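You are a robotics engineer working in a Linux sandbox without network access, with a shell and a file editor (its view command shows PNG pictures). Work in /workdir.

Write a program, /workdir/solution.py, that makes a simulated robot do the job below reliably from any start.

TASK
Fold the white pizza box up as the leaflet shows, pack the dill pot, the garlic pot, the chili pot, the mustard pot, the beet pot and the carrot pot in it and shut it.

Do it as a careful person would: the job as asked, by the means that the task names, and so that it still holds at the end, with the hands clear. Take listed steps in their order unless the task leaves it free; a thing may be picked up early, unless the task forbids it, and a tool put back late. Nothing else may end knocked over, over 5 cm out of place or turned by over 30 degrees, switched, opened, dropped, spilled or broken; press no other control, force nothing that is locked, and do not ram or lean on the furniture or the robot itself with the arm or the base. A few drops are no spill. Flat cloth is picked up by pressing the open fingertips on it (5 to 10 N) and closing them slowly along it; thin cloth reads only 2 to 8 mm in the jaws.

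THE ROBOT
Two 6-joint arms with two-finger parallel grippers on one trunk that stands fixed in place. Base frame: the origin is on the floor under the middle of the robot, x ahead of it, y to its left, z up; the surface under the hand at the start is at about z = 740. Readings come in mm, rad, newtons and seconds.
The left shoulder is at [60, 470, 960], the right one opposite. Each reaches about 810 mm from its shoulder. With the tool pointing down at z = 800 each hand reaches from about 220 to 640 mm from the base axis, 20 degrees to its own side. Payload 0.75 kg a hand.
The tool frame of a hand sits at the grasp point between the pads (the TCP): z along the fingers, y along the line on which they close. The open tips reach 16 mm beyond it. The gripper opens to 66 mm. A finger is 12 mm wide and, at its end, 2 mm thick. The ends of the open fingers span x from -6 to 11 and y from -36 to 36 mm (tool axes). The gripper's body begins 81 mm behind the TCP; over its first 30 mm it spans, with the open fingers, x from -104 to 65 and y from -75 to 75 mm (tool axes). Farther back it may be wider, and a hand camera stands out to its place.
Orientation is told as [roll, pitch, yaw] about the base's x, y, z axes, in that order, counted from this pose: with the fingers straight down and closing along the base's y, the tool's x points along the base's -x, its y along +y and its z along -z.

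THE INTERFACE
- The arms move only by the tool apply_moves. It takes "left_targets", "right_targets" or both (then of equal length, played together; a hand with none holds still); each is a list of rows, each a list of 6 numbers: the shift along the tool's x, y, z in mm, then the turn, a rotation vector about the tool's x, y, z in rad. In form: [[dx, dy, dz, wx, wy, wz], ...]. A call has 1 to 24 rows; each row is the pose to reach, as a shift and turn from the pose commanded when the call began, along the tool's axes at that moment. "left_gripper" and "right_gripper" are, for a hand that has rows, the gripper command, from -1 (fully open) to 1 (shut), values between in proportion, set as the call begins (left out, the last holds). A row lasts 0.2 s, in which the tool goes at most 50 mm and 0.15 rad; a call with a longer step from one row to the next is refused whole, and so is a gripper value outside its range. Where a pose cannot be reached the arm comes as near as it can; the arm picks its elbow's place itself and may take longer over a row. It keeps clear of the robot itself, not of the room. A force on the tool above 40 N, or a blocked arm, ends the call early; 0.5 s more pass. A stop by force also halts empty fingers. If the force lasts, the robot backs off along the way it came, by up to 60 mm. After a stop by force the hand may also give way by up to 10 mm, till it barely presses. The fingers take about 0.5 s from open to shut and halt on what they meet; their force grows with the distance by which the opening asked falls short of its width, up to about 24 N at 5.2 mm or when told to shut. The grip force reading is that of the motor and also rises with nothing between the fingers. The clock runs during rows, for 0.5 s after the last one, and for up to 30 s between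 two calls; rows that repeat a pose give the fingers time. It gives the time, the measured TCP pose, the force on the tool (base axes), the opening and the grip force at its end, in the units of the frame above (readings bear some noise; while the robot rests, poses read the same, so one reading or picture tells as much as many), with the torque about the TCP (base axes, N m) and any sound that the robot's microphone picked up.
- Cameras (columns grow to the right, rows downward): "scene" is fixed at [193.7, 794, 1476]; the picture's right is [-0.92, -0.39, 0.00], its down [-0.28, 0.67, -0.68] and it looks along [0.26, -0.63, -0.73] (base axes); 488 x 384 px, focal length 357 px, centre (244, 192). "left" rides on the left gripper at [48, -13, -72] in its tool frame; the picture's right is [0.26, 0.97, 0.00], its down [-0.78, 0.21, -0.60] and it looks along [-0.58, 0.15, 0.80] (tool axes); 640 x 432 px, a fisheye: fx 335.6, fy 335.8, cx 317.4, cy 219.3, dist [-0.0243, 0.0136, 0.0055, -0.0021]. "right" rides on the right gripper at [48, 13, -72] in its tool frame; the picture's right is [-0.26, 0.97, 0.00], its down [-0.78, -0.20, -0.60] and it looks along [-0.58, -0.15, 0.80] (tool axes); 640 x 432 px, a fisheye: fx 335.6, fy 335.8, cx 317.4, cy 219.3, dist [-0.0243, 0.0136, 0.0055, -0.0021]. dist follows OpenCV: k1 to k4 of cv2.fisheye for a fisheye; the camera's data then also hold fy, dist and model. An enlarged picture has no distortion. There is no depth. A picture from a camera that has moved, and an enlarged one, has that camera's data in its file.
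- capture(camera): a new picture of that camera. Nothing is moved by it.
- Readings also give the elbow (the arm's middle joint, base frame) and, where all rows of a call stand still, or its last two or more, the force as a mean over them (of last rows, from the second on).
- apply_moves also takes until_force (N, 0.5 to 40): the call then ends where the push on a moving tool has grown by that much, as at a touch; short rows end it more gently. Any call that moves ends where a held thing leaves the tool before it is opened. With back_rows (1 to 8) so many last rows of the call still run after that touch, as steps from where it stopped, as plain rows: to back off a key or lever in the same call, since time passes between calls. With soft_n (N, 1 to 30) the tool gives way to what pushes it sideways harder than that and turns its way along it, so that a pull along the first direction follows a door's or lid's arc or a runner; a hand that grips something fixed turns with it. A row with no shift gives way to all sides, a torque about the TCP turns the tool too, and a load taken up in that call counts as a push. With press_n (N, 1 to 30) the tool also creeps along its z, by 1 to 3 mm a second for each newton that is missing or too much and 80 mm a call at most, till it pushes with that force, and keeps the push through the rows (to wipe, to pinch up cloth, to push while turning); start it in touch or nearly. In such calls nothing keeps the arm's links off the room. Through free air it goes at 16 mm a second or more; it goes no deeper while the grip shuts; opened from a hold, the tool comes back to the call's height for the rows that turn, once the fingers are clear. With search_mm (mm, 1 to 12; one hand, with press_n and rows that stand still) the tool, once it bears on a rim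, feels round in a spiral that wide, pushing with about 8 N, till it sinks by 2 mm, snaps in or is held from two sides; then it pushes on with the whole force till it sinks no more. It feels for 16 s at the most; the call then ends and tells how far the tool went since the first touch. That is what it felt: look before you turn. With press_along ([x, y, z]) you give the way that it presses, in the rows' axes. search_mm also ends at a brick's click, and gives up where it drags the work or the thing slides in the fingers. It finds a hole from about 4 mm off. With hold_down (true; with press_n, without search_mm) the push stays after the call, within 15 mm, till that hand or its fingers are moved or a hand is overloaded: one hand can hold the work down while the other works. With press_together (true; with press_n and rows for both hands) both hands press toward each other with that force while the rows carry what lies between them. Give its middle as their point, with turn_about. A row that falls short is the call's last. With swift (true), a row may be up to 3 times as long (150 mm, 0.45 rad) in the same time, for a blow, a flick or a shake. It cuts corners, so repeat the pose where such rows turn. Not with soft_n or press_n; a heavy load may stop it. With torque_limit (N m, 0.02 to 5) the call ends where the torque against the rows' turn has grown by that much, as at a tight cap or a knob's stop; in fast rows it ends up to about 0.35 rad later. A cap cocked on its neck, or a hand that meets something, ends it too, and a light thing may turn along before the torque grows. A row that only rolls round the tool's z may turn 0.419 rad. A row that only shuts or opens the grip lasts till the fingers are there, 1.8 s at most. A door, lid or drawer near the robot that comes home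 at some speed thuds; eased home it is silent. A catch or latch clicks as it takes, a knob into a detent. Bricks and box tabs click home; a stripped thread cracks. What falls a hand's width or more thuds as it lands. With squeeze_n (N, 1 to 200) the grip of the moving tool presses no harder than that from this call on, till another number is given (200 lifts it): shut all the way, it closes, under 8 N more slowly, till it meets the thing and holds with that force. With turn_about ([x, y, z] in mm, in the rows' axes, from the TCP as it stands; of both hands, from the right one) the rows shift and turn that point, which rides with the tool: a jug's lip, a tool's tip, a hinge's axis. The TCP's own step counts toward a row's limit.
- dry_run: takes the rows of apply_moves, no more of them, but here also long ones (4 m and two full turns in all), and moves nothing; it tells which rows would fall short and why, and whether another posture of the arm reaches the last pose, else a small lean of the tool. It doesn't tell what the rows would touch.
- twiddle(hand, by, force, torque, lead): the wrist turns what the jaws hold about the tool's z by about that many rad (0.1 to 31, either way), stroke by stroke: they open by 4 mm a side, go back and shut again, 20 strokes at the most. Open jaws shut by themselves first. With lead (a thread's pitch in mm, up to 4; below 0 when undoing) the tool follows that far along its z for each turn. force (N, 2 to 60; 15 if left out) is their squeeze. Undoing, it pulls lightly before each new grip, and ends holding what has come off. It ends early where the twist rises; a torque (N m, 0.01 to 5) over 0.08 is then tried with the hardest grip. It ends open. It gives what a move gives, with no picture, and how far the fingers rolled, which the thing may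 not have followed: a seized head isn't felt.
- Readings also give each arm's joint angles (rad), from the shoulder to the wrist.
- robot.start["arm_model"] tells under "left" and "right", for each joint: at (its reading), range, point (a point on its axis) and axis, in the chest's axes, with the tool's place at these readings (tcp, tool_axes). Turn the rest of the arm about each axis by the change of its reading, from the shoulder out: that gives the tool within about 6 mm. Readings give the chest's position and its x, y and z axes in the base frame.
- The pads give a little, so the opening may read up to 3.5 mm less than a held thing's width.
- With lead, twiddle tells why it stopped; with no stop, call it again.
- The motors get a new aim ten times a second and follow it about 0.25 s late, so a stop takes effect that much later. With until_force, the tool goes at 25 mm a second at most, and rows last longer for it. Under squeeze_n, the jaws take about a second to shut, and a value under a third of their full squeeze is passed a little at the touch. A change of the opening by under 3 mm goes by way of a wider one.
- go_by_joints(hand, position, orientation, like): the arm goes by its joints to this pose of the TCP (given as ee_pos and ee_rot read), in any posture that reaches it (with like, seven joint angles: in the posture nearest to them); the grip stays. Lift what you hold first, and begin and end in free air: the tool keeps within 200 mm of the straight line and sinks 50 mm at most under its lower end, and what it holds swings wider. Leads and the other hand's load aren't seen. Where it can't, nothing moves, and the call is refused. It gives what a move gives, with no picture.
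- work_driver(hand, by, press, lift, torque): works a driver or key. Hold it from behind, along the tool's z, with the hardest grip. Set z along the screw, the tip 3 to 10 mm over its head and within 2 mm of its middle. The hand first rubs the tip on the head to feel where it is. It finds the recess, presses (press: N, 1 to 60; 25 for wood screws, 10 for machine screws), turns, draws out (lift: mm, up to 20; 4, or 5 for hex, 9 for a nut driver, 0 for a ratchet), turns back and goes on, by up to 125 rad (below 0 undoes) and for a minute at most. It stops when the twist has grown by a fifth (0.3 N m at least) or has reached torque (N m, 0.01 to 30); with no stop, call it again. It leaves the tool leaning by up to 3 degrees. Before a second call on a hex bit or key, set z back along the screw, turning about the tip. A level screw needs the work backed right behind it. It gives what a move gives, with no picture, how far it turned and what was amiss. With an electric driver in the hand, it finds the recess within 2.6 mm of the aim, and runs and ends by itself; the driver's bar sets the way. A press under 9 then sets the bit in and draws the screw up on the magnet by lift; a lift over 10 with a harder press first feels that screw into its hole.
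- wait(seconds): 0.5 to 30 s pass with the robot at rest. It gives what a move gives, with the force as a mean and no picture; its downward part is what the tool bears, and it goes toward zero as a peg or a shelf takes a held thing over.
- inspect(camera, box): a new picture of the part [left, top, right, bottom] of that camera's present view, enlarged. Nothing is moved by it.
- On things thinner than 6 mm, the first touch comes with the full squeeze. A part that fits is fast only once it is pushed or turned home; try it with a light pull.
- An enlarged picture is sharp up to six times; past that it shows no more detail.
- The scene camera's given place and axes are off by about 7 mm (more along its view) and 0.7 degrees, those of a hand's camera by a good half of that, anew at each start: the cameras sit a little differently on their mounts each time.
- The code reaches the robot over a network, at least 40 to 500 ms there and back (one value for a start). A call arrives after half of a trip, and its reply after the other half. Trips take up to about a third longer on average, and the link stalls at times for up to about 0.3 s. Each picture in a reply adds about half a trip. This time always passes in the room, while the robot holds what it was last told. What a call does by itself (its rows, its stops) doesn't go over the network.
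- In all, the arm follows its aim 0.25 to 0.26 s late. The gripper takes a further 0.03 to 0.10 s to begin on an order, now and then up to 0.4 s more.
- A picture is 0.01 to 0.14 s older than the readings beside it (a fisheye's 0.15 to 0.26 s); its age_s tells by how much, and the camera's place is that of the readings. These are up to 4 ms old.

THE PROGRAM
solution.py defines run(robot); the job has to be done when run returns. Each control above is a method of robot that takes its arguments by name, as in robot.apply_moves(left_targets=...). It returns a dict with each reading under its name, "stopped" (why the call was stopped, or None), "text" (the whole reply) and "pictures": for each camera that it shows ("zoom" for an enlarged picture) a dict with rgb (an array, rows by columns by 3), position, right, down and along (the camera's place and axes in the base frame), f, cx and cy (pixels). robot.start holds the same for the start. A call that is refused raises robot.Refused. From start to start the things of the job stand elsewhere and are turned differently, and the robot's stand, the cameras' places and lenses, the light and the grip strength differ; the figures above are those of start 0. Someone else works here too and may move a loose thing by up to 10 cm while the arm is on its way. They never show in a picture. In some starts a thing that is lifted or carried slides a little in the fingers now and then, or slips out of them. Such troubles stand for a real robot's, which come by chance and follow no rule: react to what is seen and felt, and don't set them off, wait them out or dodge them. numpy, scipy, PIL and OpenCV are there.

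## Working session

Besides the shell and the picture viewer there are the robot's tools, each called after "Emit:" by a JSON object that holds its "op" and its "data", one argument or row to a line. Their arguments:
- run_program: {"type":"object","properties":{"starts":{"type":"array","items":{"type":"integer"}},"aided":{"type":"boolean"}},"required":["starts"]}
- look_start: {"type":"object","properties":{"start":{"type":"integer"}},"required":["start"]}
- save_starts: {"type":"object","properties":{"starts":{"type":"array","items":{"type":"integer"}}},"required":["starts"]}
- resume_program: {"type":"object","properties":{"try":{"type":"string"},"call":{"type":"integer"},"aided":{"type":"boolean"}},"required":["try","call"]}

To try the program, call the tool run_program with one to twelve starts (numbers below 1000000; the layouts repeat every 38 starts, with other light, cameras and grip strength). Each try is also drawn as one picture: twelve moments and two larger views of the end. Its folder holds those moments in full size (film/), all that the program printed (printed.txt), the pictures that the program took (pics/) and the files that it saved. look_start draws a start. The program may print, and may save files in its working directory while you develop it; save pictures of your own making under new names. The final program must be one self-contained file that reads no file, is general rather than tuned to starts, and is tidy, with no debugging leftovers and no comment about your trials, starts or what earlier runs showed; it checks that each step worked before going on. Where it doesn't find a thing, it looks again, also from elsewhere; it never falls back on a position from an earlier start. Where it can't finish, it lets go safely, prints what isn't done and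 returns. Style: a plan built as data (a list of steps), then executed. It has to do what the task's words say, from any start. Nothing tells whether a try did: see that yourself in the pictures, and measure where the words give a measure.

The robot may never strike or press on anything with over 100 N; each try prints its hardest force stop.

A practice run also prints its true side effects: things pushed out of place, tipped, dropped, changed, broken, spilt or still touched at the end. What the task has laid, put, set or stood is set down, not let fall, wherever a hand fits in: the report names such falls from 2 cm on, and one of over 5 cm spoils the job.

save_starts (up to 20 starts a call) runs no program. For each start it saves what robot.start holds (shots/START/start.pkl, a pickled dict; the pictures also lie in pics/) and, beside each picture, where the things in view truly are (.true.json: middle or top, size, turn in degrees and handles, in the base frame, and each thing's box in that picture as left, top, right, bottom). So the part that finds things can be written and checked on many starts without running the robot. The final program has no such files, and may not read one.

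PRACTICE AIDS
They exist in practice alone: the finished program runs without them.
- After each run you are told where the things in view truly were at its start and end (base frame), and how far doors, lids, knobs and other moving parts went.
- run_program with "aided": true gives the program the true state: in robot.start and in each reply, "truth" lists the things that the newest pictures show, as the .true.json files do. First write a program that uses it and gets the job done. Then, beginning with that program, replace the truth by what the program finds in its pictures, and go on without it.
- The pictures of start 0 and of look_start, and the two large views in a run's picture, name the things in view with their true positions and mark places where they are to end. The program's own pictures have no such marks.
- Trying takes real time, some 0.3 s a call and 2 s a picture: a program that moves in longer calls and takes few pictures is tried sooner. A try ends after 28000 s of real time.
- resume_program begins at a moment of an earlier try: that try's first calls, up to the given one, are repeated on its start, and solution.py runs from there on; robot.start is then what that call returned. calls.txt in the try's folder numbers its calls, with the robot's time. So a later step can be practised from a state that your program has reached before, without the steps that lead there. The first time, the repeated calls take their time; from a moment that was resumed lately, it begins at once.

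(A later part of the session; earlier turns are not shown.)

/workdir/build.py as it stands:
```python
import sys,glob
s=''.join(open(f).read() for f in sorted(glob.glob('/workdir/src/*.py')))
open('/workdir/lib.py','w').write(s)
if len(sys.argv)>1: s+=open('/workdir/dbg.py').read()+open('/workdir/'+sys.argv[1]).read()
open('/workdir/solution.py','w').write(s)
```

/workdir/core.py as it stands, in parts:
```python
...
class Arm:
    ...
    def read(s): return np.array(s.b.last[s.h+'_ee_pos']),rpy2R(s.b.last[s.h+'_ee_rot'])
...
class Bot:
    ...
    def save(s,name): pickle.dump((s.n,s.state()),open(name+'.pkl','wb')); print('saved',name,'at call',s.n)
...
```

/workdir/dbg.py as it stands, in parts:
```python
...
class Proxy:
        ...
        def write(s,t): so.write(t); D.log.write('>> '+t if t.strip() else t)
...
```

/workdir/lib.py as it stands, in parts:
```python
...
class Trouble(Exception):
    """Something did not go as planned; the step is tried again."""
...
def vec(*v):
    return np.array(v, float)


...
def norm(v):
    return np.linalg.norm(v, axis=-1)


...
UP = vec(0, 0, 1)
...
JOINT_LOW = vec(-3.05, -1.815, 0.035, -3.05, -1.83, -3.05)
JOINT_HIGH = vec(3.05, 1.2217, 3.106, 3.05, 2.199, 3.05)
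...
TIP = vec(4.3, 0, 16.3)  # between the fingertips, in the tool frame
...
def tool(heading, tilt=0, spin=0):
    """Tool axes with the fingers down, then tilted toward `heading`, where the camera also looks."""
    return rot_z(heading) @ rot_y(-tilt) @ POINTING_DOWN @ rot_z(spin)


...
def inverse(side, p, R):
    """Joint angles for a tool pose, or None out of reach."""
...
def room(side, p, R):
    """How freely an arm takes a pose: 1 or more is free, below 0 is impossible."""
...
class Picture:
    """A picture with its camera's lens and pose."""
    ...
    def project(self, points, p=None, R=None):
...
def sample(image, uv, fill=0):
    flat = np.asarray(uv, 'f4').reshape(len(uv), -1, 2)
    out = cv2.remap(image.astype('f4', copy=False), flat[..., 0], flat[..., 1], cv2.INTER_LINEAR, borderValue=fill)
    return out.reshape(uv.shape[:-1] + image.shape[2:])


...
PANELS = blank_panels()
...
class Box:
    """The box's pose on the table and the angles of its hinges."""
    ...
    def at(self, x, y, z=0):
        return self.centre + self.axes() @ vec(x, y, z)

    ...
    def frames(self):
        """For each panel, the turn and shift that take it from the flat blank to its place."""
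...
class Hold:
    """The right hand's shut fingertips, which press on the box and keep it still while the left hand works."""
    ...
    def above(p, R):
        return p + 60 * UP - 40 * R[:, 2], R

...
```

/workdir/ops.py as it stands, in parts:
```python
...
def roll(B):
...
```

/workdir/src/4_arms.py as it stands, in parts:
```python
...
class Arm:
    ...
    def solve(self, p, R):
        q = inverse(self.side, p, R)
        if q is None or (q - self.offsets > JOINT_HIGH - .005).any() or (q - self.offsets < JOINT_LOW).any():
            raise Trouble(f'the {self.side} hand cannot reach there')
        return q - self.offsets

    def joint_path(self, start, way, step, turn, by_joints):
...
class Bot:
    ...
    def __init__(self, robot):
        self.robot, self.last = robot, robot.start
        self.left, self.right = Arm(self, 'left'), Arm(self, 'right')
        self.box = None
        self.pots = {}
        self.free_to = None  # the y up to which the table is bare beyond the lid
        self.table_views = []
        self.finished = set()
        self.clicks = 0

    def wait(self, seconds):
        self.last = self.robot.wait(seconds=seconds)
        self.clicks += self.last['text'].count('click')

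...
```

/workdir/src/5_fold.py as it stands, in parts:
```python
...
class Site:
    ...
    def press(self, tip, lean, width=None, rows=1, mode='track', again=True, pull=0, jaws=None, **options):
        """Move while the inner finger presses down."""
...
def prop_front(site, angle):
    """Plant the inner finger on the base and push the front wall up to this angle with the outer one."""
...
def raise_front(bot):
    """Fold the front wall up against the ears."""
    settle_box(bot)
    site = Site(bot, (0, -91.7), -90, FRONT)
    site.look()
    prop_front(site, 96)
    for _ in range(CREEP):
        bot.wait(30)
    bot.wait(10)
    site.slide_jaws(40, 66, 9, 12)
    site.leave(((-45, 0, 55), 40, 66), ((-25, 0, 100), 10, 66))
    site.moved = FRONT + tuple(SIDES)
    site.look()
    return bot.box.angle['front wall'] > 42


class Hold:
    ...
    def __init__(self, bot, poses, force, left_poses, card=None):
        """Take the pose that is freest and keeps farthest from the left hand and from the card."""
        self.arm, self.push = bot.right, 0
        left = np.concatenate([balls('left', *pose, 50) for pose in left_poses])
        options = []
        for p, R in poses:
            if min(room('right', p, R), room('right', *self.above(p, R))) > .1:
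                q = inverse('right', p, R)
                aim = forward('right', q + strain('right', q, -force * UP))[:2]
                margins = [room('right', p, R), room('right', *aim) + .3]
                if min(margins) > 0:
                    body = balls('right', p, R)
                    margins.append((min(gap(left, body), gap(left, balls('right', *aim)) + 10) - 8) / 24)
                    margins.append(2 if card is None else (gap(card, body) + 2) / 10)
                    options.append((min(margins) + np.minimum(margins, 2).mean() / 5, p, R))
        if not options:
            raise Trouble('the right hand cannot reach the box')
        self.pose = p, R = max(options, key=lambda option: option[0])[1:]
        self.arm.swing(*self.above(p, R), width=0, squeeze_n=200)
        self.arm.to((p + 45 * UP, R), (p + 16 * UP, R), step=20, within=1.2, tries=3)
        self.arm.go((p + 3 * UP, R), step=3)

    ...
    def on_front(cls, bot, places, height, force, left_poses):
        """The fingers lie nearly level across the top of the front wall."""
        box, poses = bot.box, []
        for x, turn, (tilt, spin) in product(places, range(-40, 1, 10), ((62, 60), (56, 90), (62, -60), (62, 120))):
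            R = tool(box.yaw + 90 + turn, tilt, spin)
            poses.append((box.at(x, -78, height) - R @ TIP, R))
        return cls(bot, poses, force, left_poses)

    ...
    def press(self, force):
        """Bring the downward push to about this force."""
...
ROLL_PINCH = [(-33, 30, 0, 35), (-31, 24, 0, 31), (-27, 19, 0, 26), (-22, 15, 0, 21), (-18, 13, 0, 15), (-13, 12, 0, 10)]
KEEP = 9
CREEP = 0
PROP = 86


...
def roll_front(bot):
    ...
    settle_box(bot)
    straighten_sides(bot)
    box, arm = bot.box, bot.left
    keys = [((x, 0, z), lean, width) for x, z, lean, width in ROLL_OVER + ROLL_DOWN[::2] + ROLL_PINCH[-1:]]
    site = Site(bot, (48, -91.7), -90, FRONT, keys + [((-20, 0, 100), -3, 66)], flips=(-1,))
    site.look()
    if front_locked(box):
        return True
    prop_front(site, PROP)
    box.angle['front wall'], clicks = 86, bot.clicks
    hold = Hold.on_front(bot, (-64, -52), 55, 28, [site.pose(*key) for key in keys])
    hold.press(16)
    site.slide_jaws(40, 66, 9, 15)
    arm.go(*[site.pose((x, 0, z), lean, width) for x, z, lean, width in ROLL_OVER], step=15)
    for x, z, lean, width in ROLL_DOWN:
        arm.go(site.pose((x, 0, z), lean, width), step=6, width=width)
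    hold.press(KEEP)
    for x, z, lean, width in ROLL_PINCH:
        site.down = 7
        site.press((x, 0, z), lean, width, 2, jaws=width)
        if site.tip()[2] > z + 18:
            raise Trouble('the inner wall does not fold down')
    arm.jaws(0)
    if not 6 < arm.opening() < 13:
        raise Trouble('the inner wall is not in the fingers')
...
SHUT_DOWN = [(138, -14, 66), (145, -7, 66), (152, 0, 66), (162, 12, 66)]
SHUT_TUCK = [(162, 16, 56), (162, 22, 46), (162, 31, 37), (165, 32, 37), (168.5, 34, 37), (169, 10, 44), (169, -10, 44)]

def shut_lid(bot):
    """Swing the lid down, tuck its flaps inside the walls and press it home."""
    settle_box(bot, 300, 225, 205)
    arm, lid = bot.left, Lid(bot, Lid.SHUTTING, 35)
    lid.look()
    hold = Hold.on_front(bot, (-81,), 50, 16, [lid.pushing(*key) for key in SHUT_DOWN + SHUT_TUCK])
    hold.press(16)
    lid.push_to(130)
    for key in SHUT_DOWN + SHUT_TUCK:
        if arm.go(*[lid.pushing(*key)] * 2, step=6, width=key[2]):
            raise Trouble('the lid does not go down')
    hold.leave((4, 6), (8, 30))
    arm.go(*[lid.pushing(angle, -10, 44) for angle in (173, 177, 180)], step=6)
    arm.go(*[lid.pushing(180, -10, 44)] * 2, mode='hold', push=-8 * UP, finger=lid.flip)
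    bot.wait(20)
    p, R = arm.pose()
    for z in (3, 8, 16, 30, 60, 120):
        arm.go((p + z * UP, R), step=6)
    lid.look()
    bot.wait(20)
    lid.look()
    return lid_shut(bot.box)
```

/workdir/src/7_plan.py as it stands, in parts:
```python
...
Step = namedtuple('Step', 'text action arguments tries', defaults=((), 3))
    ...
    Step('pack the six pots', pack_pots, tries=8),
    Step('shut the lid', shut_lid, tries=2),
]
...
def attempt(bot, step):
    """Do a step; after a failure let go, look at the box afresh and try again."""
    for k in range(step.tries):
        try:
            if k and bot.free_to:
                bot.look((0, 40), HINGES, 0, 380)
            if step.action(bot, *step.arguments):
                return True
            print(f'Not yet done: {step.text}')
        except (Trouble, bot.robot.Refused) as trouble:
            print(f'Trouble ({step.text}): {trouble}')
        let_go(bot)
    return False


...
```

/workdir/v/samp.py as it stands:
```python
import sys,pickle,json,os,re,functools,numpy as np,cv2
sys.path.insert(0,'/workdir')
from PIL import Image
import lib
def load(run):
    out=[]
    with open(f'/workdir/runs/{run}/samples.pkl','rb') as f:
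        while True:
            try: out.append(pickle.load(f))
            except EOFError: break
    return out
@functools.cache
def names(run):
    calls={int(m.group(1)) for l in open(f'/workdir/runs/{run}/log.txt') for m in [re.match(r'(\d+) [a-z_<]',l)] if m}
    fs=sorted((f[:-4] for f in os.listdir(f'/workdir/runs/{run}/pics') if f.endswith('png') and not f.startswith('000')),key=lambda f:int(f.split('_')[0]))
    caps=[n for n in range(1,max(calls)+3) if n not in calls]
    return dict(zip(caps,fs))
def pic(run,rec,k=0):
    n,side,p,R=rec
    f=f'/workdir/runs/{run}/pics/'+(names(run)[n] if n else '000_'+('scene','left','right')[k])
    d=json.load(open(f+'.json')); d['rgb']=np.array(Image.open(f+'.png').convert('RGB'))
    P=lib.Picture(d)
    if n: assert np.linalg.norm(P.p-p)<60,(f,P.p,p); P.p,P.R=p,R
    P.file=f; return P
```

```bash
cd /workdir; grep "^cal" runs/055_start30/log.txt runs/055_start5/log.txt; cat > /tmp/t1.py <<'E'
import sys; sys.path.insert(0,'/workdir')
from lib import *
np.set_printoptions(precision=2,suppress=True,linewidth=200)
box=Box(vec(402,228,740),-6.6)
for x,turn,(tilt,spin) in product((-64,-52),range(-40,1,10),((62,60),(56,90),(62,-60),(62,120))):
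    R=tool(box.yaw+90+turn,tilt,spin); p=box.at(x,-78,55)-R@TIP
    r=[room('right',*a) for a in (Hold.above(p,R),(p+45*UP,R),(p,R))]
    if min(r[0],r[2])>.1: print(x,turn,tilt,spin,np.array(r),inverse('right',p+45*UP,R))
E
python /tmp/t1.py
```

```text
runs/055_start30/log.txt:cal left 5 [ 0.4  0.3 -0.4 -2.3 -1.1  2.4] [523.1 215.7 739.4] -7.5
runs/055_start30/log.txt:cal right 5 [ 0.2  1.2 -1.5 -1.8  1.2  0.1] [523.1 215.7 739.4] -7.5
runs/055_start5/log.txt:cal left 5 [-0.3 -0.2  0.2  1.6  0.4 -4.2] [482.5 159.2 740.6] 6.4
runs/055_start5/log.txt:cal right 5 [-0.8 -0.4  0.4  1.3  2.  -0.3] [482.5 159.2 740.6] 6.4
-64 -30 62 60 [ 0.19 -0.08  1.3 ] [ 1.25  0.81  1.4  -2.    0.31 -3.06]
-64 -30 62 120 [1.26 1.03 1.03] [ 1.25  0.82  1.41 -2.04  0.31 -1.98]
-64 -20 62 60 [0.37 0.2  0.71] [ 1.18  0.8   1.43 -2.77  0.18 -2.43]
-64 -20 62 120 [0.45 0.29 0.79] [ 1.18  0.8   1.44 -2.79  0.19 -1.35]
-64 -10 62 60 [0.6  0.44 0.86] [ 1.11  0.8   1.42  2.38  0.22 -1.43]
-64 -10 62 120 [0.67 0.5  0.93] [ 1.11  0.81  1.43  2.42  0.23 -0.42]
-64 0 62 60 [1.64 1.45 1.63] [ 1.05  0.83  1.36  1.83  0.37 -1.  ]
-64 0 56 90 [1.37 1.23 1.18] [ 1.06  0.83  1.3   1.35  0.34 -0.  ]
-64 0 62 120 [1.68 1.48 1.67] [1.05 0.83 1.37 1.86 0.37 0.02]
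-52 -40 62 120 [1.25 0.86 0.14] [ 1.28  0.86  1.32 -1.68  0.46 -2.23]
-52 -30 62 60 [ 0.26 -0.06  1.18] [ 1.22  0.82  1.38 -2.02  0.28 -3.06]
-52 -30 62 120 [1.13 0.94 1.23] [ 1.22  0.82  1.39 -2.06  0.29 -1.97]
-52 -20 62 60 [0.28 0.1  0.62] [ 1.16  0.81  1.41 -2.87  0.17 -2.34]
-52 -20 62 120 [0.36 0.19 0.58] [ 1.16  0.81  1.42 -2.89  0.18 -1.28]
-52 -10 62 60 [0.64 0.47 0.85] [ 1.09  0.81  1.4   2.27  0.22 -1.33]
-52 -10 62 -60 [0.6  0.43 0.45] [1.11 0.81 1.4  2.33 0.21 2.81]
-52 -10 62 120 [0.7  0.53 0.92] [ 1.09  0.82  1.41  2.31  0.23 -0.32]
-52 0 62 60 [1.74 1.54 1.69] [ 1.03  0.84  1.33  1.77  0.38 -0.94]
-52 0 56 90 [1.51 1.38 1.3 ] [1.04 0.84 1.27 1.31 0.36 0.03]
-52 0 62 120 [1.77 1.57 1.73] [1.03 0.85 1.34 1.8  0.39 0.07]
```

```bash
cd /workdir; python - <<'E'
import re
def sub(f,a,b):
    s=open(f).read(); assert s.count(a)==1,(f,a,s.count(a)); open(f,'w').write(s.replace(a,b))
sub('src/4_arms.py',"""        if q is None or (q - self.offsets > JOINT_HIGH - .005).any() or (q - self.offsets < JOINT_LOW).any():
            raise Trouble(f'the {self.side} hand cannot reach there')
        return q - self.offsets
""","""        if q is None or np.maximum(q - self.offsets - JOINT_HIGH, JOINT_LOW - q + self.offsets).max() > .04:
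            raise Trouble(f'the {self.side} hand cannot reach there')
        return np.clip(q - self.offsets, JOINT_LOW + .002, JOINT_HIGH - .002)
""")
sub('src/5_fold.py',"""            if min(room('right', p, R), room('right', *self.above(p, R))) > .1:""","""            if room('right', p, R) > .1 and min(room('right', p + 45 * UP, R), room('right', *self.above(p, R))) > .25:""")
sub('src/5_fold.py',"""KEEP = 9
CREEP = 0
PROP = 86
""","")
sub('src/5_fold.py',"""    for _ in range(CREEP):
        bot.wait(30)
""","")
sub('src/5_fold.py',"prop_front(site, PROP)","prop_front(site, 86)")
sub('src/5_fold.py',"hold.press(KEEP)","hold.press(12)")
sub('src/5_fold.py',"SHUT_TUCK = [(162, 16, 56), (162, 22, 46), (162, 31, 37), (165, 32, 37), (168.5, 34, 37), (169, 10, 44), (169, -10, 44)]","SHUT_TUCK = [(161, 16, 56), (161, 22, 44), (161, 34, 32), (165, 35, 32), (168.5, 37, 32), (169.5, 10, 42), (169.5, -10, 44)]")
sub('src/5_fold.py',"hold = Hold.on_front(bot, (-81,), 50, 16,","hold = Hold.on_front(bot, (-77 + 3 * bot.retries,), 50, 16,")
sub('src/4_arms.py',"        self.clicks = 0\n","        self.clicks = self.retries = 0\n")
sub('src/7_plan.py',"""    for k in range(step.tries):
        try:
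            if k and bot.free_to:""","""    for bot.retries in range(step.tries):
        try:
            if bot.retries and bot.free_to:""")
sub('src/7_plan.py',"Step('shut the lid', shut_lid, tries=2)","Step('shut the lid', shut_lid)")
E
cat > exp.py <<'E'
TRUTH=True
def vary(S):
    pass
E
python build.py exp.py; python - <<'E'
import sys; sys.path.insert(0,'/workdir/v')
from samp import *
import collections,glob
for run in sorted(os.path.basename(r) for r in glob.glob('/workdir/runs/05[2-5]_start*')):
    try: S=load(run)
    except Exception as e: continue
    print(run,dict(collections.Counter(s['kind'] for s in S)),end=' | ')
S=load('055_start2')
print()
for i,s in enumerate(S):
    if s['kind']=='track': print(i,s['step'][8:26],[lib_ for lib_ in map(lambda n:''.join(w[0] for w in n.split()),s['moved'])],end='; ')
E
```

```text
052_start12 {'blank': 1, 'free': 1, 'pots': 4, 'track': 53} | 052_start13 {'blank': 1, 'free': 1, 'pots': 3, 'track': 55} | 052_start15 {'blank': 1, 'free': 1, 'pots': 3, 'track': 53} | 052_start21 {'blank': 1, 'free': 1, 'pots': 11, 'track': 79} | 052_start24 {'blank': 1, 'free': 1, 'pots': 3, 'track': 55} | 052_start25 {'blank': 1, 'free': 1, 'pots': 3, 'track': 81} | 052_start30 {'blank': 1, 'free': 1, 'pots': 3, 'track': 56} | 052_start31 {'blank': 1, 'free': 1, 'pots': 3, 'track': 61} | 052_start33 {'blank': 1, 'free': 1, 'pots': 4, 'track': 55} | 052_start36 {'blank': 1, 'free': 1, 'pots': 3, 'track': 56} | 052_start4 {'blank': 1, 'free': 1, 'pots': 2, 'track': 55} | 052_start7 {'blank': 1, 'free': 1, 'pots': 5, 'track': 15} | 053_start12 {'blank': 1, 'free': 1, 'pots': 6, 'track': 58} | 053_start13 {'blank': 1, 'free': 1, 'pots': 3, 'track': 57} | 053_start17 {'blank': 1, 'free': 1, 'pots': 3, 'track': 60} | 053_start2 {'blank': 1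, 'free': 1, 'pots': 3, 'track': 73} | 053_start22 {'blank': 1, 'free': 1, 'pots': 3, 'track': 86} | 053_start27 {'blank': 1, 'free': 1, 'pots': 5, 'track': 56} | 053_start30 {'blank': 1, 'free': 1, 'pots': 26, 'track': 91} | 053_start31 {'blank': 1, 'free': 1, 'pots': 3, 'track': 90} | 053_start36 {'blank': 1, 'free': 1, 'pots': 3, 'track': 55} | 053_start5 {'blank': 1, 'free': 1, 'pots': 5, 'track': 59} | 053_start7 {'blank': 1, 'free': 1, 'pots': 7, 'track': 59} | 053_start8 {'blank': 1, 'free': 1, 'pots': 4, 'track': 58} | 054_start13 {'blank': 1, 'free': 1, 'track': 1} | 054_start2 {'blank': 1, 'free': 1, 'track': 4} | 054_start30 {'blank': 1, 'free': 1, 'track': 16} | 055_start13 {'blank': 1, 'free': 1, 'pots': 24, 'track': 84} | 055_start17 {'blank': 1, 'free': 1, 'pots': 24, 'track': 82} | 055_start2 {'blank': 1, 'free': 1, 'pots': 24, 'track': 82} | 055_start20 {'blank': 1, 'free': 1, 'pots': 26, 'track': 84} | 055_start22 {'blank': 1, 'free': 1, 'pots': 24, 'track': 80} | 055_start28 {'blank': 1, 'free': 1, 'pots': 34, 'track': 79} | 055_start3 {'blank': 1, 'free': 1, 'pots': 23, 'track': 80} | 055_start30 {'blank': 1, 'free': 1, 'pots': 3, 'track': 52} | 055_start31 {'blank': 1, 'free': 1, 'pots': 27, 'track': 85} | 055_start36 {'blank': 1, 'free': 1, 'pots': 22, 'track': 80} | 055_start5 {'blank': 1, 'free': 1, 'pots': 28, 'track': 87} | 055_start8 {'blank': 1, 'free': 1, 'pots': 27, 'track': 89} | 
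5 one side wall ['ls']; 6 one side wall ['ls']; 7 one side wall ['ls']; 8 one side wall ['ls']; 9 one side wall ['ls', 'rs']; 10 one side wall ['ls']; 11 one side wall ['ls']; 12 the other side wal ['rs']; 13 the other side wal ['rs']; 14 the other side wal ['rs']; 15 the other side wal ['rs']; 16 the other side wal ['ls', 'rs']; 17 the other side wal ['rs']; 18 the other side wal ['rs']; 19 the right front ea ['rfe', 'rs']; 20 the right front ea ['rfe', 'rs']; 21 the right front ea ['rfe', 'rs']; 22 the right front ea ['rfe', 'rs']; 23 the left front ear ['ls', 'rs']; 24 the left front ear ['lfe', 'ls']; 25 the left front ear ['lfe', 'ls']; 26 the left front ear ['lfe', 'ls']; 27 the left front ear ['lfe', 'ls']; 28 the right back ear ['rbe', 'rs']; 29 the right back ear ['rbe', 'rs']; 30 the right back ear ['rbe', 'rs']; 31 the right back ear ['rbe', 'rs']; 32 the left back ear ['lbe', 'ls']; 33 the left back ear ['lbe', 'ls']; 34 the left back ear ['lbe', 'ls']; 35 the left back ear ['lbe', 'ls']; 36 he inner wall ['ls', 'rs']; 37 he inner wall ['wt', 'iw']; 38 he inner wall ['wt', 'iw']; 39 he inner wall ['wt', 'iw']; 40 he inner wall ['wt', 'iw']; 41 he inner wall ['wt', 'iw']; 42 he inner wall ['wt', 'iw']; 43 he inner wall ['wt', 'iw']; 44 he inner wall ['ls', 'rs']; 45 he inner wall ['wt', 'iw']; 46 he inner wall ['wt', 'iw']; 47 the front wall ['fw', 'wt', 'iw']; 48 the front wall ['fw', 'wt', 'iw']; 49 the front wall ['fw', 'wt', 'iw', 'ls', 'rs']; 50  inner wall over u ['ls', 'rs']; 51  inner wall over u ['rs']; 52  inner wall over u ['fw', 'wt', 'iw']; 53  inner wall over u ['fw', 'wt', 'iw', 'ls', 'rs']; 54 the right lid wing ['ls', 'rs']; 55 the right lid wing ['rlw']; 56 the right lid wing ['rlw']; 57 the right lid wing ['rlw']; 58 the right lid wing ['rlw'];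 59 the right lid wing ['ls', 'rs']; 60 the right lid wing ['rlw']; 61 the right lid wing ['rlw']; 62 the left lid wing ['llw']; 63 the left lid wing ['llw']; 64 the left lid wing ['llw']; 65 the left lid wing ['llw']; 66 the left lid wing ['llw']; 67 the lid flap ['lf']; 68 the lid flap ['lf']; 69 the lid flap ['lf']; 70 the back wall and  ['ls', 'rs']; 71 the back wall and  ['lf']; 72 the back wall and  ['bw', 'l']; 73 the back wall and  ['bw', 'l']; 74 the back wall and  ['bw', 'l']; 75  six pots ['ls', 'rs']; 80  six pots []; 84  six pots []; 88  six pots []; 92  six pots []; 96  six pots []; 100  six pots []; 102  six pots []; 104  lid ['ls', 'rs']; 105  lid ['bw', 'l']; 106  lid ['bw', 'l']; 107  lid ['bw', 'l']; 
```

```bash
cd /workdir; cat >> v/samp.py <<'E'
def mk(t): return lib.Box(t[0].copy(),t[1],t[2])
def draw(P,box,img=None,col=(0,255,0),k=1):
    img=cv2.resize(P.rgb,None,fx=k,fy=k,interpolation=cv2.INTER_CUBIC) if img is None else img
    for n,(R,p) in box.frames().items():
        c=np.array(lib.PANELS[n].corners); c=np.c_[c,np.full(len(c),1.5)]@R.T+p
        pts=np.concatenate([np.linspace(a,b,8) for a,b in zip(c,np.roll(c,-1,0))])
        cv2.polylines(img,[((P.project(pts)+.5)*k*8-4).astype('i4')],True,col,1,cv2.LINE_AA,3)
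    return img
def sheet(ims,cols,out,scale=1):
    ims=[cv2.resize(i,None,fx=scale,fy=scale,interpolation=cv2.INTER_AREA) if scale!=1 else i for i in ims]
    while len(ims)%cols: ims.append(np.zeros_like(ims[0]))
    Image.fromarray(np.vstack([np.hstack(ims[i:i+cols]) for i in range(0,len(ims),cols)])).save(out)
def label(img,t):
    cv2.putText(img,str(t),(4,20),0,.65,(0,0,0),4); cv2.putText(img,str(t),(4,20),0,.65,(255,255,0),1); return img
E
cat > /tmp/t2.py <<'E'
import sys; sys.path.insert(0,'/workdir/v')
from samp import *
run='055_start2'; S=load(run); ims=[]
for i in (5,7,11,17,20,22,30,35,39,46,49,53,57,66,69,74):
    s=S[i]; P=pic(run,s['pics'][0]); ims.append(label(P.rgb.copy(),i))
sheet(ims,4,'/tmp/a.png',.72)
E
python /tmp/t2.py
```

```text
(no output)
```

View /tmp/a.png

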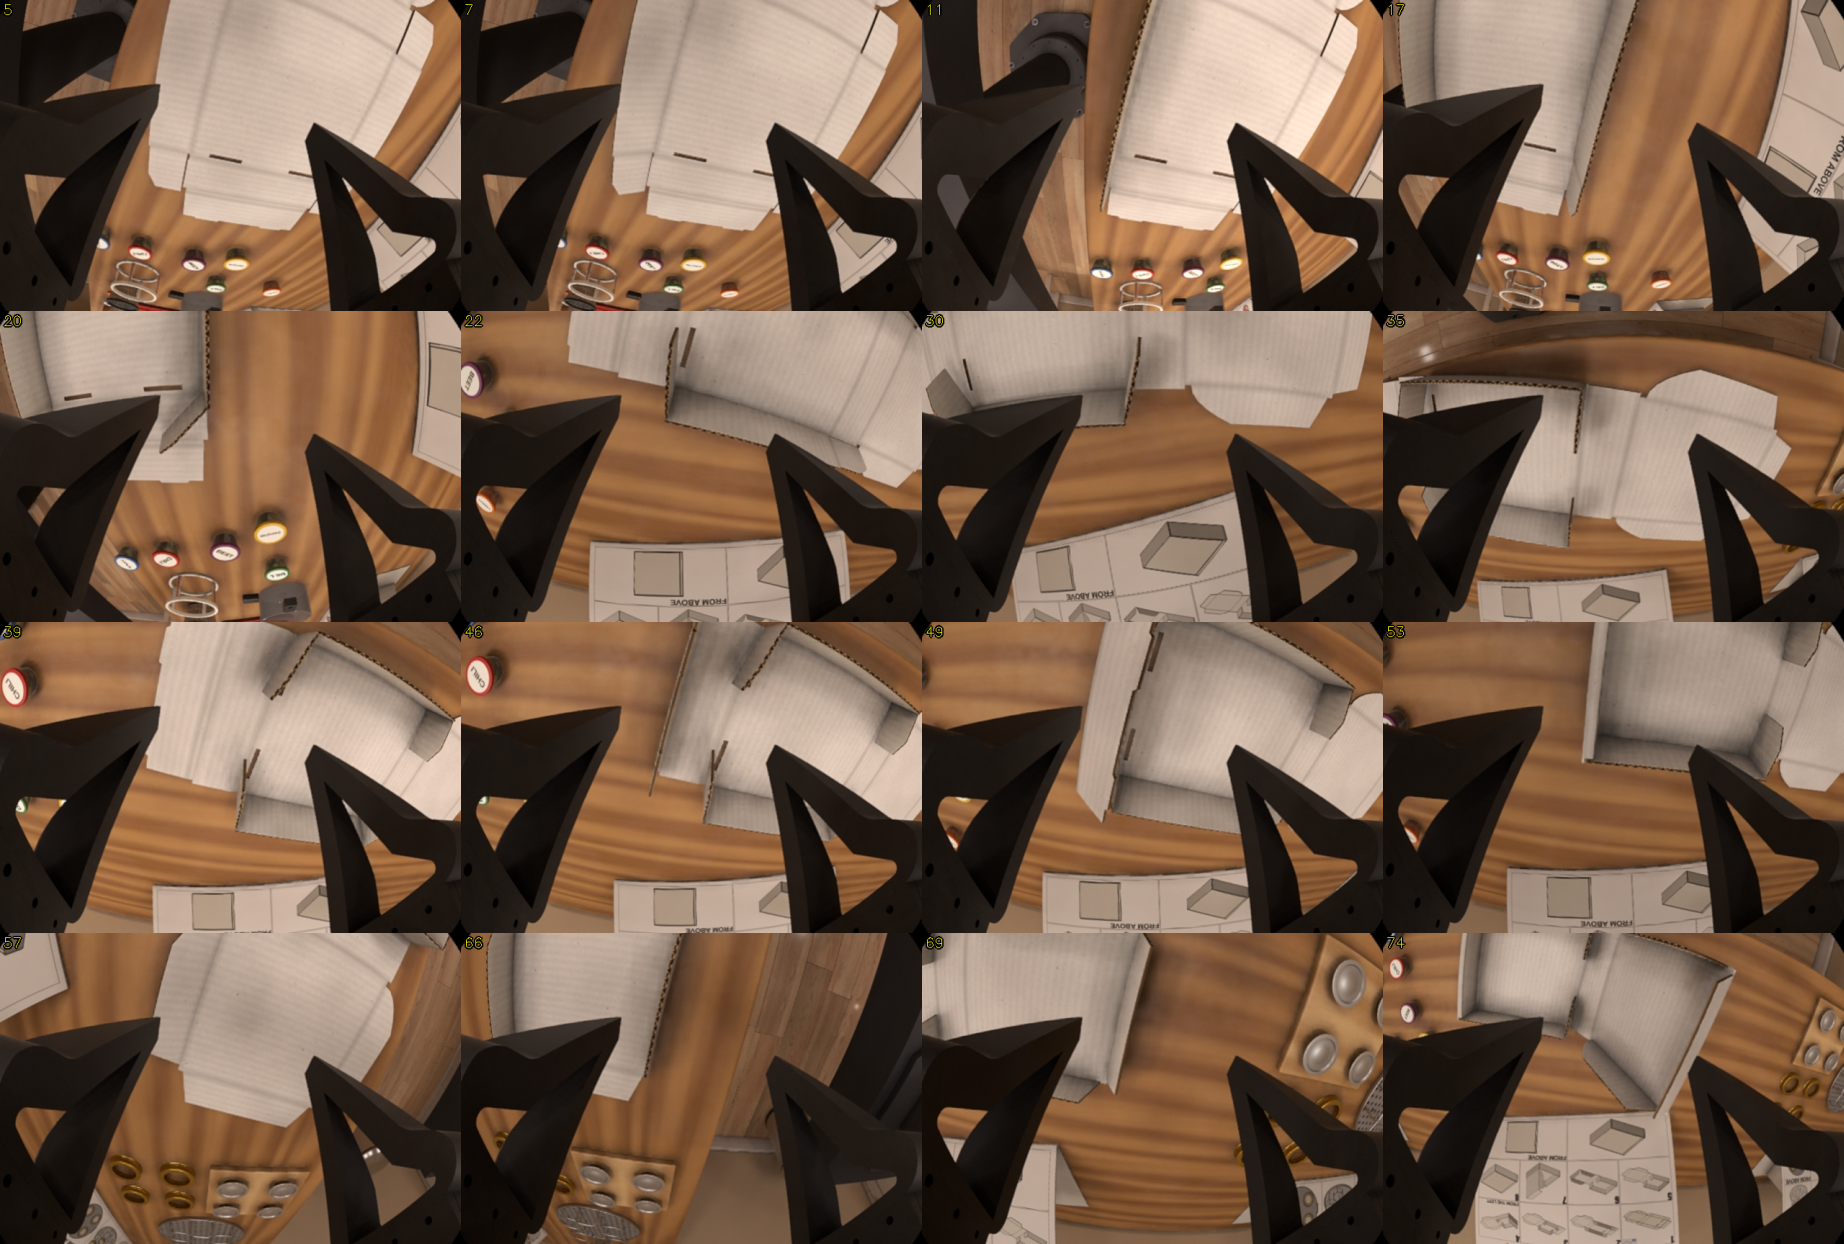

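```bash
cd /workdir; cat > /tmp/t2.py <<'E'
import sys; sys.path.insert(0,'/workdir/v')
from samp import *
ims=[]
for run,step,j in (('055_start13','fold in the left front',2),('055_start20','crease the inner',-1),('055_start28','fold up the front',-1),('055_start31','roll the',-1),('055_start8','fold up the left lid',-1),('055_start3','shut the',-1)):
    S=[s for s in load(run) if s['kind']=='track' and s['step'].startswith(step)]
    s=S[j]; P=pic(run,s['pics'][0]); ims.append(label(draw(P,mk(s['truth'])),run))
sheet(ims,3,'/tmp/a.png',1)
E
python /tmp/t2.py
```

```text
(no output)
```

View /tmp/a.png

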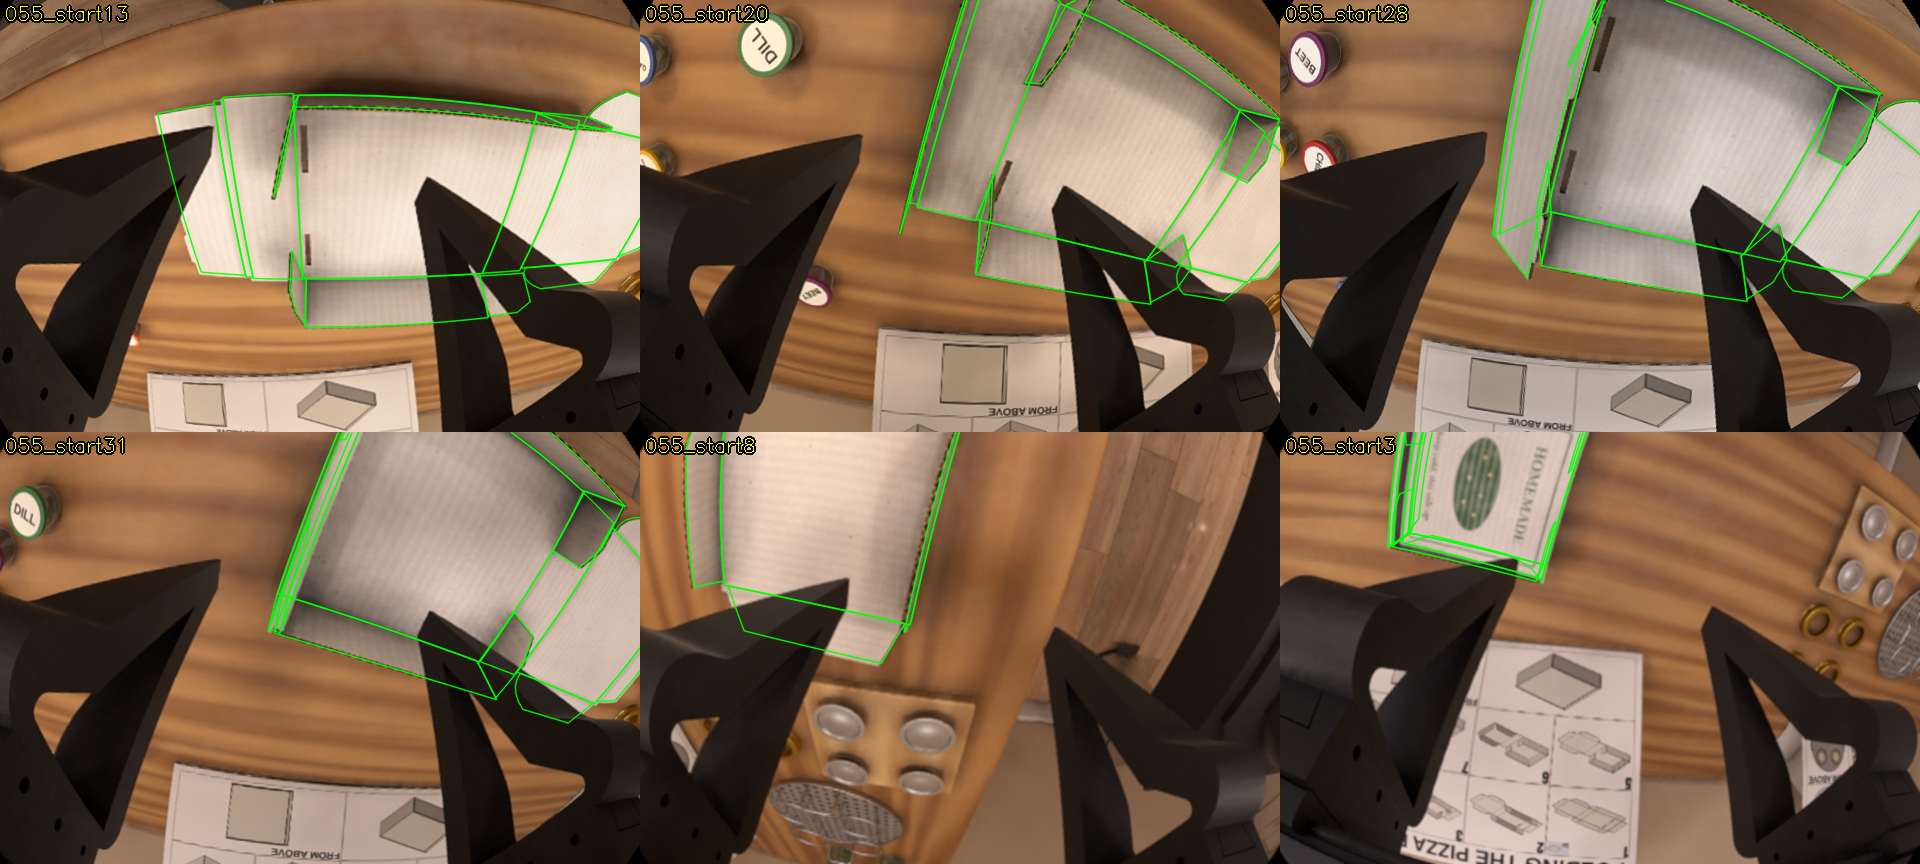

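```bash
cd /workdir; cat > /tmp/t3.py <<'E'
import sys; sys.path.insert(0,'/workdir/v')
from samp import *
import collections,glob
AB=lambda n:''.join(w[0] for w in n.split())
st=collections.defaultdict(list); un=collections.defaultdict(list); big=[]
for run in sorted(os.path.basename(r) for r in glob.glob('/workdir/runs/05[235]_start*')):
    for i,s in enumerate(load(run)):
        if s['kind']!='track': continue
        a,b=s['prior'],s['truth']; d=np.linalg.norm((a[0]-b[0])[:2]); y=abs(a[1]-b[1])
        st[s['step'][:22]].append((d,y))
        if d>28 or y>10: big.append((run[2:].replace('_start','/'),i,s['step'][8:20],round(d),round(y)))
        for n in lib.HINGES:
            if n not in s['moved'] and abs(a[2][n]-b[2][n])>5 and run>'053': un[(s['step'][:22],AB(n))].append(round(b[2][n]-a[2][n]))
for k,v in st.items():
    v=np.array(v); print(k,len(v),np.percentile(v[:,0],[50,90,99,100]).round(),np.percentile(v[:,1],[50,90,99,100]).round())
print(big)
for k,v in un.items(): print(k,len(v),min(v),max(v))
E
python /tmp/t3.py
```

```text
fold up one side wall 246 [ 4. 10. 23. 43.] [0. 1. 2. 3.]
fold up the other side 263 [  6.  17.  34. 110.] [  0.   2.   4. 148.]
fold in the right fron 165 [ 4.  7. 15. 20.] [ 0.  2.  6. 14.]
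fold in the left front 174 [ 5. 14. 24. 26.] [0. 2. 6. 8.]
fold in the right back 147 [2. 4. 6. 8.] [0. 1. 2. 3.]
fold in the left back  149 [ 5. 12. 20. 23.] [0. 1. 2. 6.]
crease the inner wall 210 [ 7. 16. 19. 21.] [0. 1. 1. 2.]
fold up the front wall 129 [ 4.  9. 11. 17.] [0. 1. 1. 1.]
roll the inner wall ov 378 [ 6. 19. 73. 93.] [ 0.  2.  9. 17.]
move pots out of the w 4 [0. 0. 0. 0.] [0. 0. 0. 0.]
fold up the right lid  119 [ 4. 18. 31. 33.] [0. 4. 5. 6.]
fold up the left lid w 98 [ 4.  9. 16. 17.] [0. 1. 3. 6.]
fold up the lid flap 85 [ 5. 14. 20. 22.] [0. 1. 2. 2.]
fold up the back wall  125 [ 0.  4. 10. 13.] [0. 0. 1. 2.]
pack the six pots 102 [0. 1. 3. 3.] [0. 0. 0. 1.]
shut the lid 46 [ 0.  4. 11. 14.] [0. 1. 2. 2.]
[('2/12', 10, 'one side wal', 43, 3), ('2/12', 50, ' inner wall ', 29, 1), ('2/12', 56, ' inner wall ', 42, 1), ('2/13', 15, 'the other si', 35, 2), ('2/13', 16, 'the other si', 38, 3), ('2/13', 52, ' inner wall ', 34, 0), ('2/13', 56, ' inner wall ', 33, 0), ('2/15', 15, 'the other si', 29, 2), ('2/15', 16, 'the other si', 30, 3), ('2/15', 17, 'the other si', 31, 2), ('2/15', 54, ' inner wall ', 30, 8), ('2/21', 26, 'the other si', 34, 3), ('2/21', 57, ' inner wall ', 33, 11), ('2/24', 16, 'the other si', 29, 2), ('2/24', 17, 'the other si', 33, 3), ('2/25', 17, 'the other si', 31, 2), ('2/33', 17, 'the other si', 31, 2), ('2/36', 9, 'one side wal', 35, 2), ('2/36', 51, ' inner wall ', 93, 1), ('2/36', 54, ' inner wall ', 73, 3), ('2/36', 57, ' inner wall ', 74, 3), ('2/4', 15, 'the other si', 33, 2), ('2/4', 16, 'the other si', 29, 2), ('2/7', 18, 'the other si', 33, 3), ('2/7', 19, 'the other si', 110, 148), ('3/12', 54, ' inner wall ', 42, 3), ('3/13', 50, ' inner wall ', 34, 0), ('3/17', 53, ' inner wall ', 30, 0), ('3/27', 58, ' inner wall ',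 73, 11), ('3/30', 54, ' inner wall ', 51, 1), ('3/30', 61, 'the right li', 28, 3), ('3/31', 49, ' inner wall ', 33, 4), ('3/36', 48, ' inner wall ', 27, 14), ('3/36', 52, ' inner wall ', 29, 2), ('3/5', 27, 'the right fr', 17, 14), ('3/5', 58, ' inner wall ', 36, 4), ('3/8', 52, ' inner wall ', 85, 17), ('5/2', 56, 'the right li', 33, 4), ('5/5', 58, 'the right li', 32, 4)]
('fold up the other side', 'lfe') 1 -5 -5
('fold up the other side', 'lbe') 1 -5 -5
('roll the inner wall ov', 'lfe') 17 5 10
('roll the inner wall ov', 'rfe') 23 -30 14
('fold up one side wall', 'lfe') 8 -8 -5
('fold up one side wall', 'lbe') 8 -8 -5
('fold up the back wall ', 'lf') 9 -17 12
('roll the inner wall ov', 'rs') 2 -7 -7
('shut the lid', 'lf') 8 -75 13
('shut the lid', 'llw') 2 -39 -29
('shut the lid', 'rlw') 2 -39 -29
('fold up the back wall ', 'rfe') 1 6 6
```

```bash
cd /workdir; cat > /tmp/t4.py <<'E'
import sys; sys.path.insert(0,'/workdir/v')
from samp import *
import glob
np.set_printoptions(precision=2,suppress=True,linewidth=200)
print(os.listdir('/workdir/shots/3'), os.listdir('/workdir/shots/3/pics'))
print(open(glob.glob('/workdir/shots/3/pics/*scene.true.json')[0]).read()[:700])
rows={c:[] for c in('scene','left','right')}
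for s in range(38):
    st=pickle.load(open(f'/workdir/shots/{s}/start.pkl','rb'))
    T={t['name']:t for f in glob.glob(f'/workdir/shots/{s}/pics/*.true.json') for t in (lambda j:j if isinstance(j,list) else j['things'])(json.load(open(f)))}
    b=T['white pizza box']; box=lib.Box(np.array([*b['centre'][:2],740.]),b['yaw'])
    for c,d in st['pictures'].items():
        P=lib.Picture(d)
        def col(pts):
            uv=P.project(pts); ok=lib.sample(P.dark,uv[None],1)[0]<.1; v=lib.sample(P.rgb,uv[None])[0][ok]
            return np.median(v,0) if len(v)>8 else np.full(3,np.nan)
        card=col(np.array([box.at(x,y) for x in range(-50,51,10) for y in range(-120,280,15)]))
        wood=col(np.array([[x,y,740.] for x in range(340,560,10) for y in range(-200,-100,10)]))
        rows[c].append([card[0],card[2]/card[0],card[1]/card[0],wood[0],wood[2]/wood[0],wood[1]/wood[0],P.white])
for c,r in rows.items(): print(c); print(np.nanpercentile(np.array(r),[0,10,50,90,100],axis=0))
E
python /tmp/t4.py
```

```text
['start.pkl', 'pics'] ['000_scene.png', '000_left.json', '000_left.png', '000_scene.json', '000_scene.true.json', '000_right.true.json', '000_right.png', '000_left.true.json', '000_right.json']
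{"time_s": 0.0, "things": [{"name": "white pizza box", "centre": [389.0, 238.0, 741.0], "size": [173.0, 183.0, 3.0], "yaw": -17.0, "tilt": 0, "foot_top_z": [740.0, 743.0], "box": [141, 163, 251, 238]}, {"name": "dill pot", "centre": [342.0, -158.0, 752.0], "size": [42.0, 42.0, 25.0], "yaw": 105.0, "tilt": 0, "foot_top_z": [740.0, 765.0], "box": [310, 307, 337, 335]}, {"name": "white pizza box inside", "top": [389.0, 239.0, 743.0], "size": [146.0, 146.0], "yaw": -17.0}, {"name": "garlic pot", "centre": [525.0, -147.0, 752.0], "size": [42.0, 42.0, 25.0], "yaw": 70.0, "tilt": 0, "foot_top_z": [740.0, 765.0], "box": [375, 249, 399, 273]}, {"name": "chili pot", "centre": [346.0, -62.0, 752.0], "s
scene
[[187.81   0.76   0.86  86.88   0.39   0.63 152.92]
 [199.93   0.78   0.87 125.6    0.4    0.64 162.54]
 [216.25   0.83   0.91 149.43   0.45   0.69 177.1 ]
 [237.81   0.91   0.95 163.97   0.63   0.76 197.21]
 [254.46   0.93   0.97 181.13   0.86   0.91 215.58]]
left
[[189.56   0.77   0.87 141.     0.39   0.65 167.31]
 [211.97   0.8    0.88 147.56   0.42   0.66 177.42]
 [231.35   0.86   0.93 170.41   0.45   0.7  201.7 ]
 [254.73   0.92   0.97 195.79   0.5    0.72 227.67]
 [254.95   0.94   1.   227.37   0.67   0.78 238.83]]
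right
[[191.98   0.73   0.83 127.67   0.4    0.63 154.24]
 [195.5    0.77   0.86 145.14   0.42   0.66 165.57]
 [218.77   0.85   0.91 166.6    0.46   0.7  186.53]
 [254.75   0.91   0.97 193.43   0.51   0.73 212.46]
 [254.86   0.96   0.99 229.06   0.52   0.75 238.74]]
```

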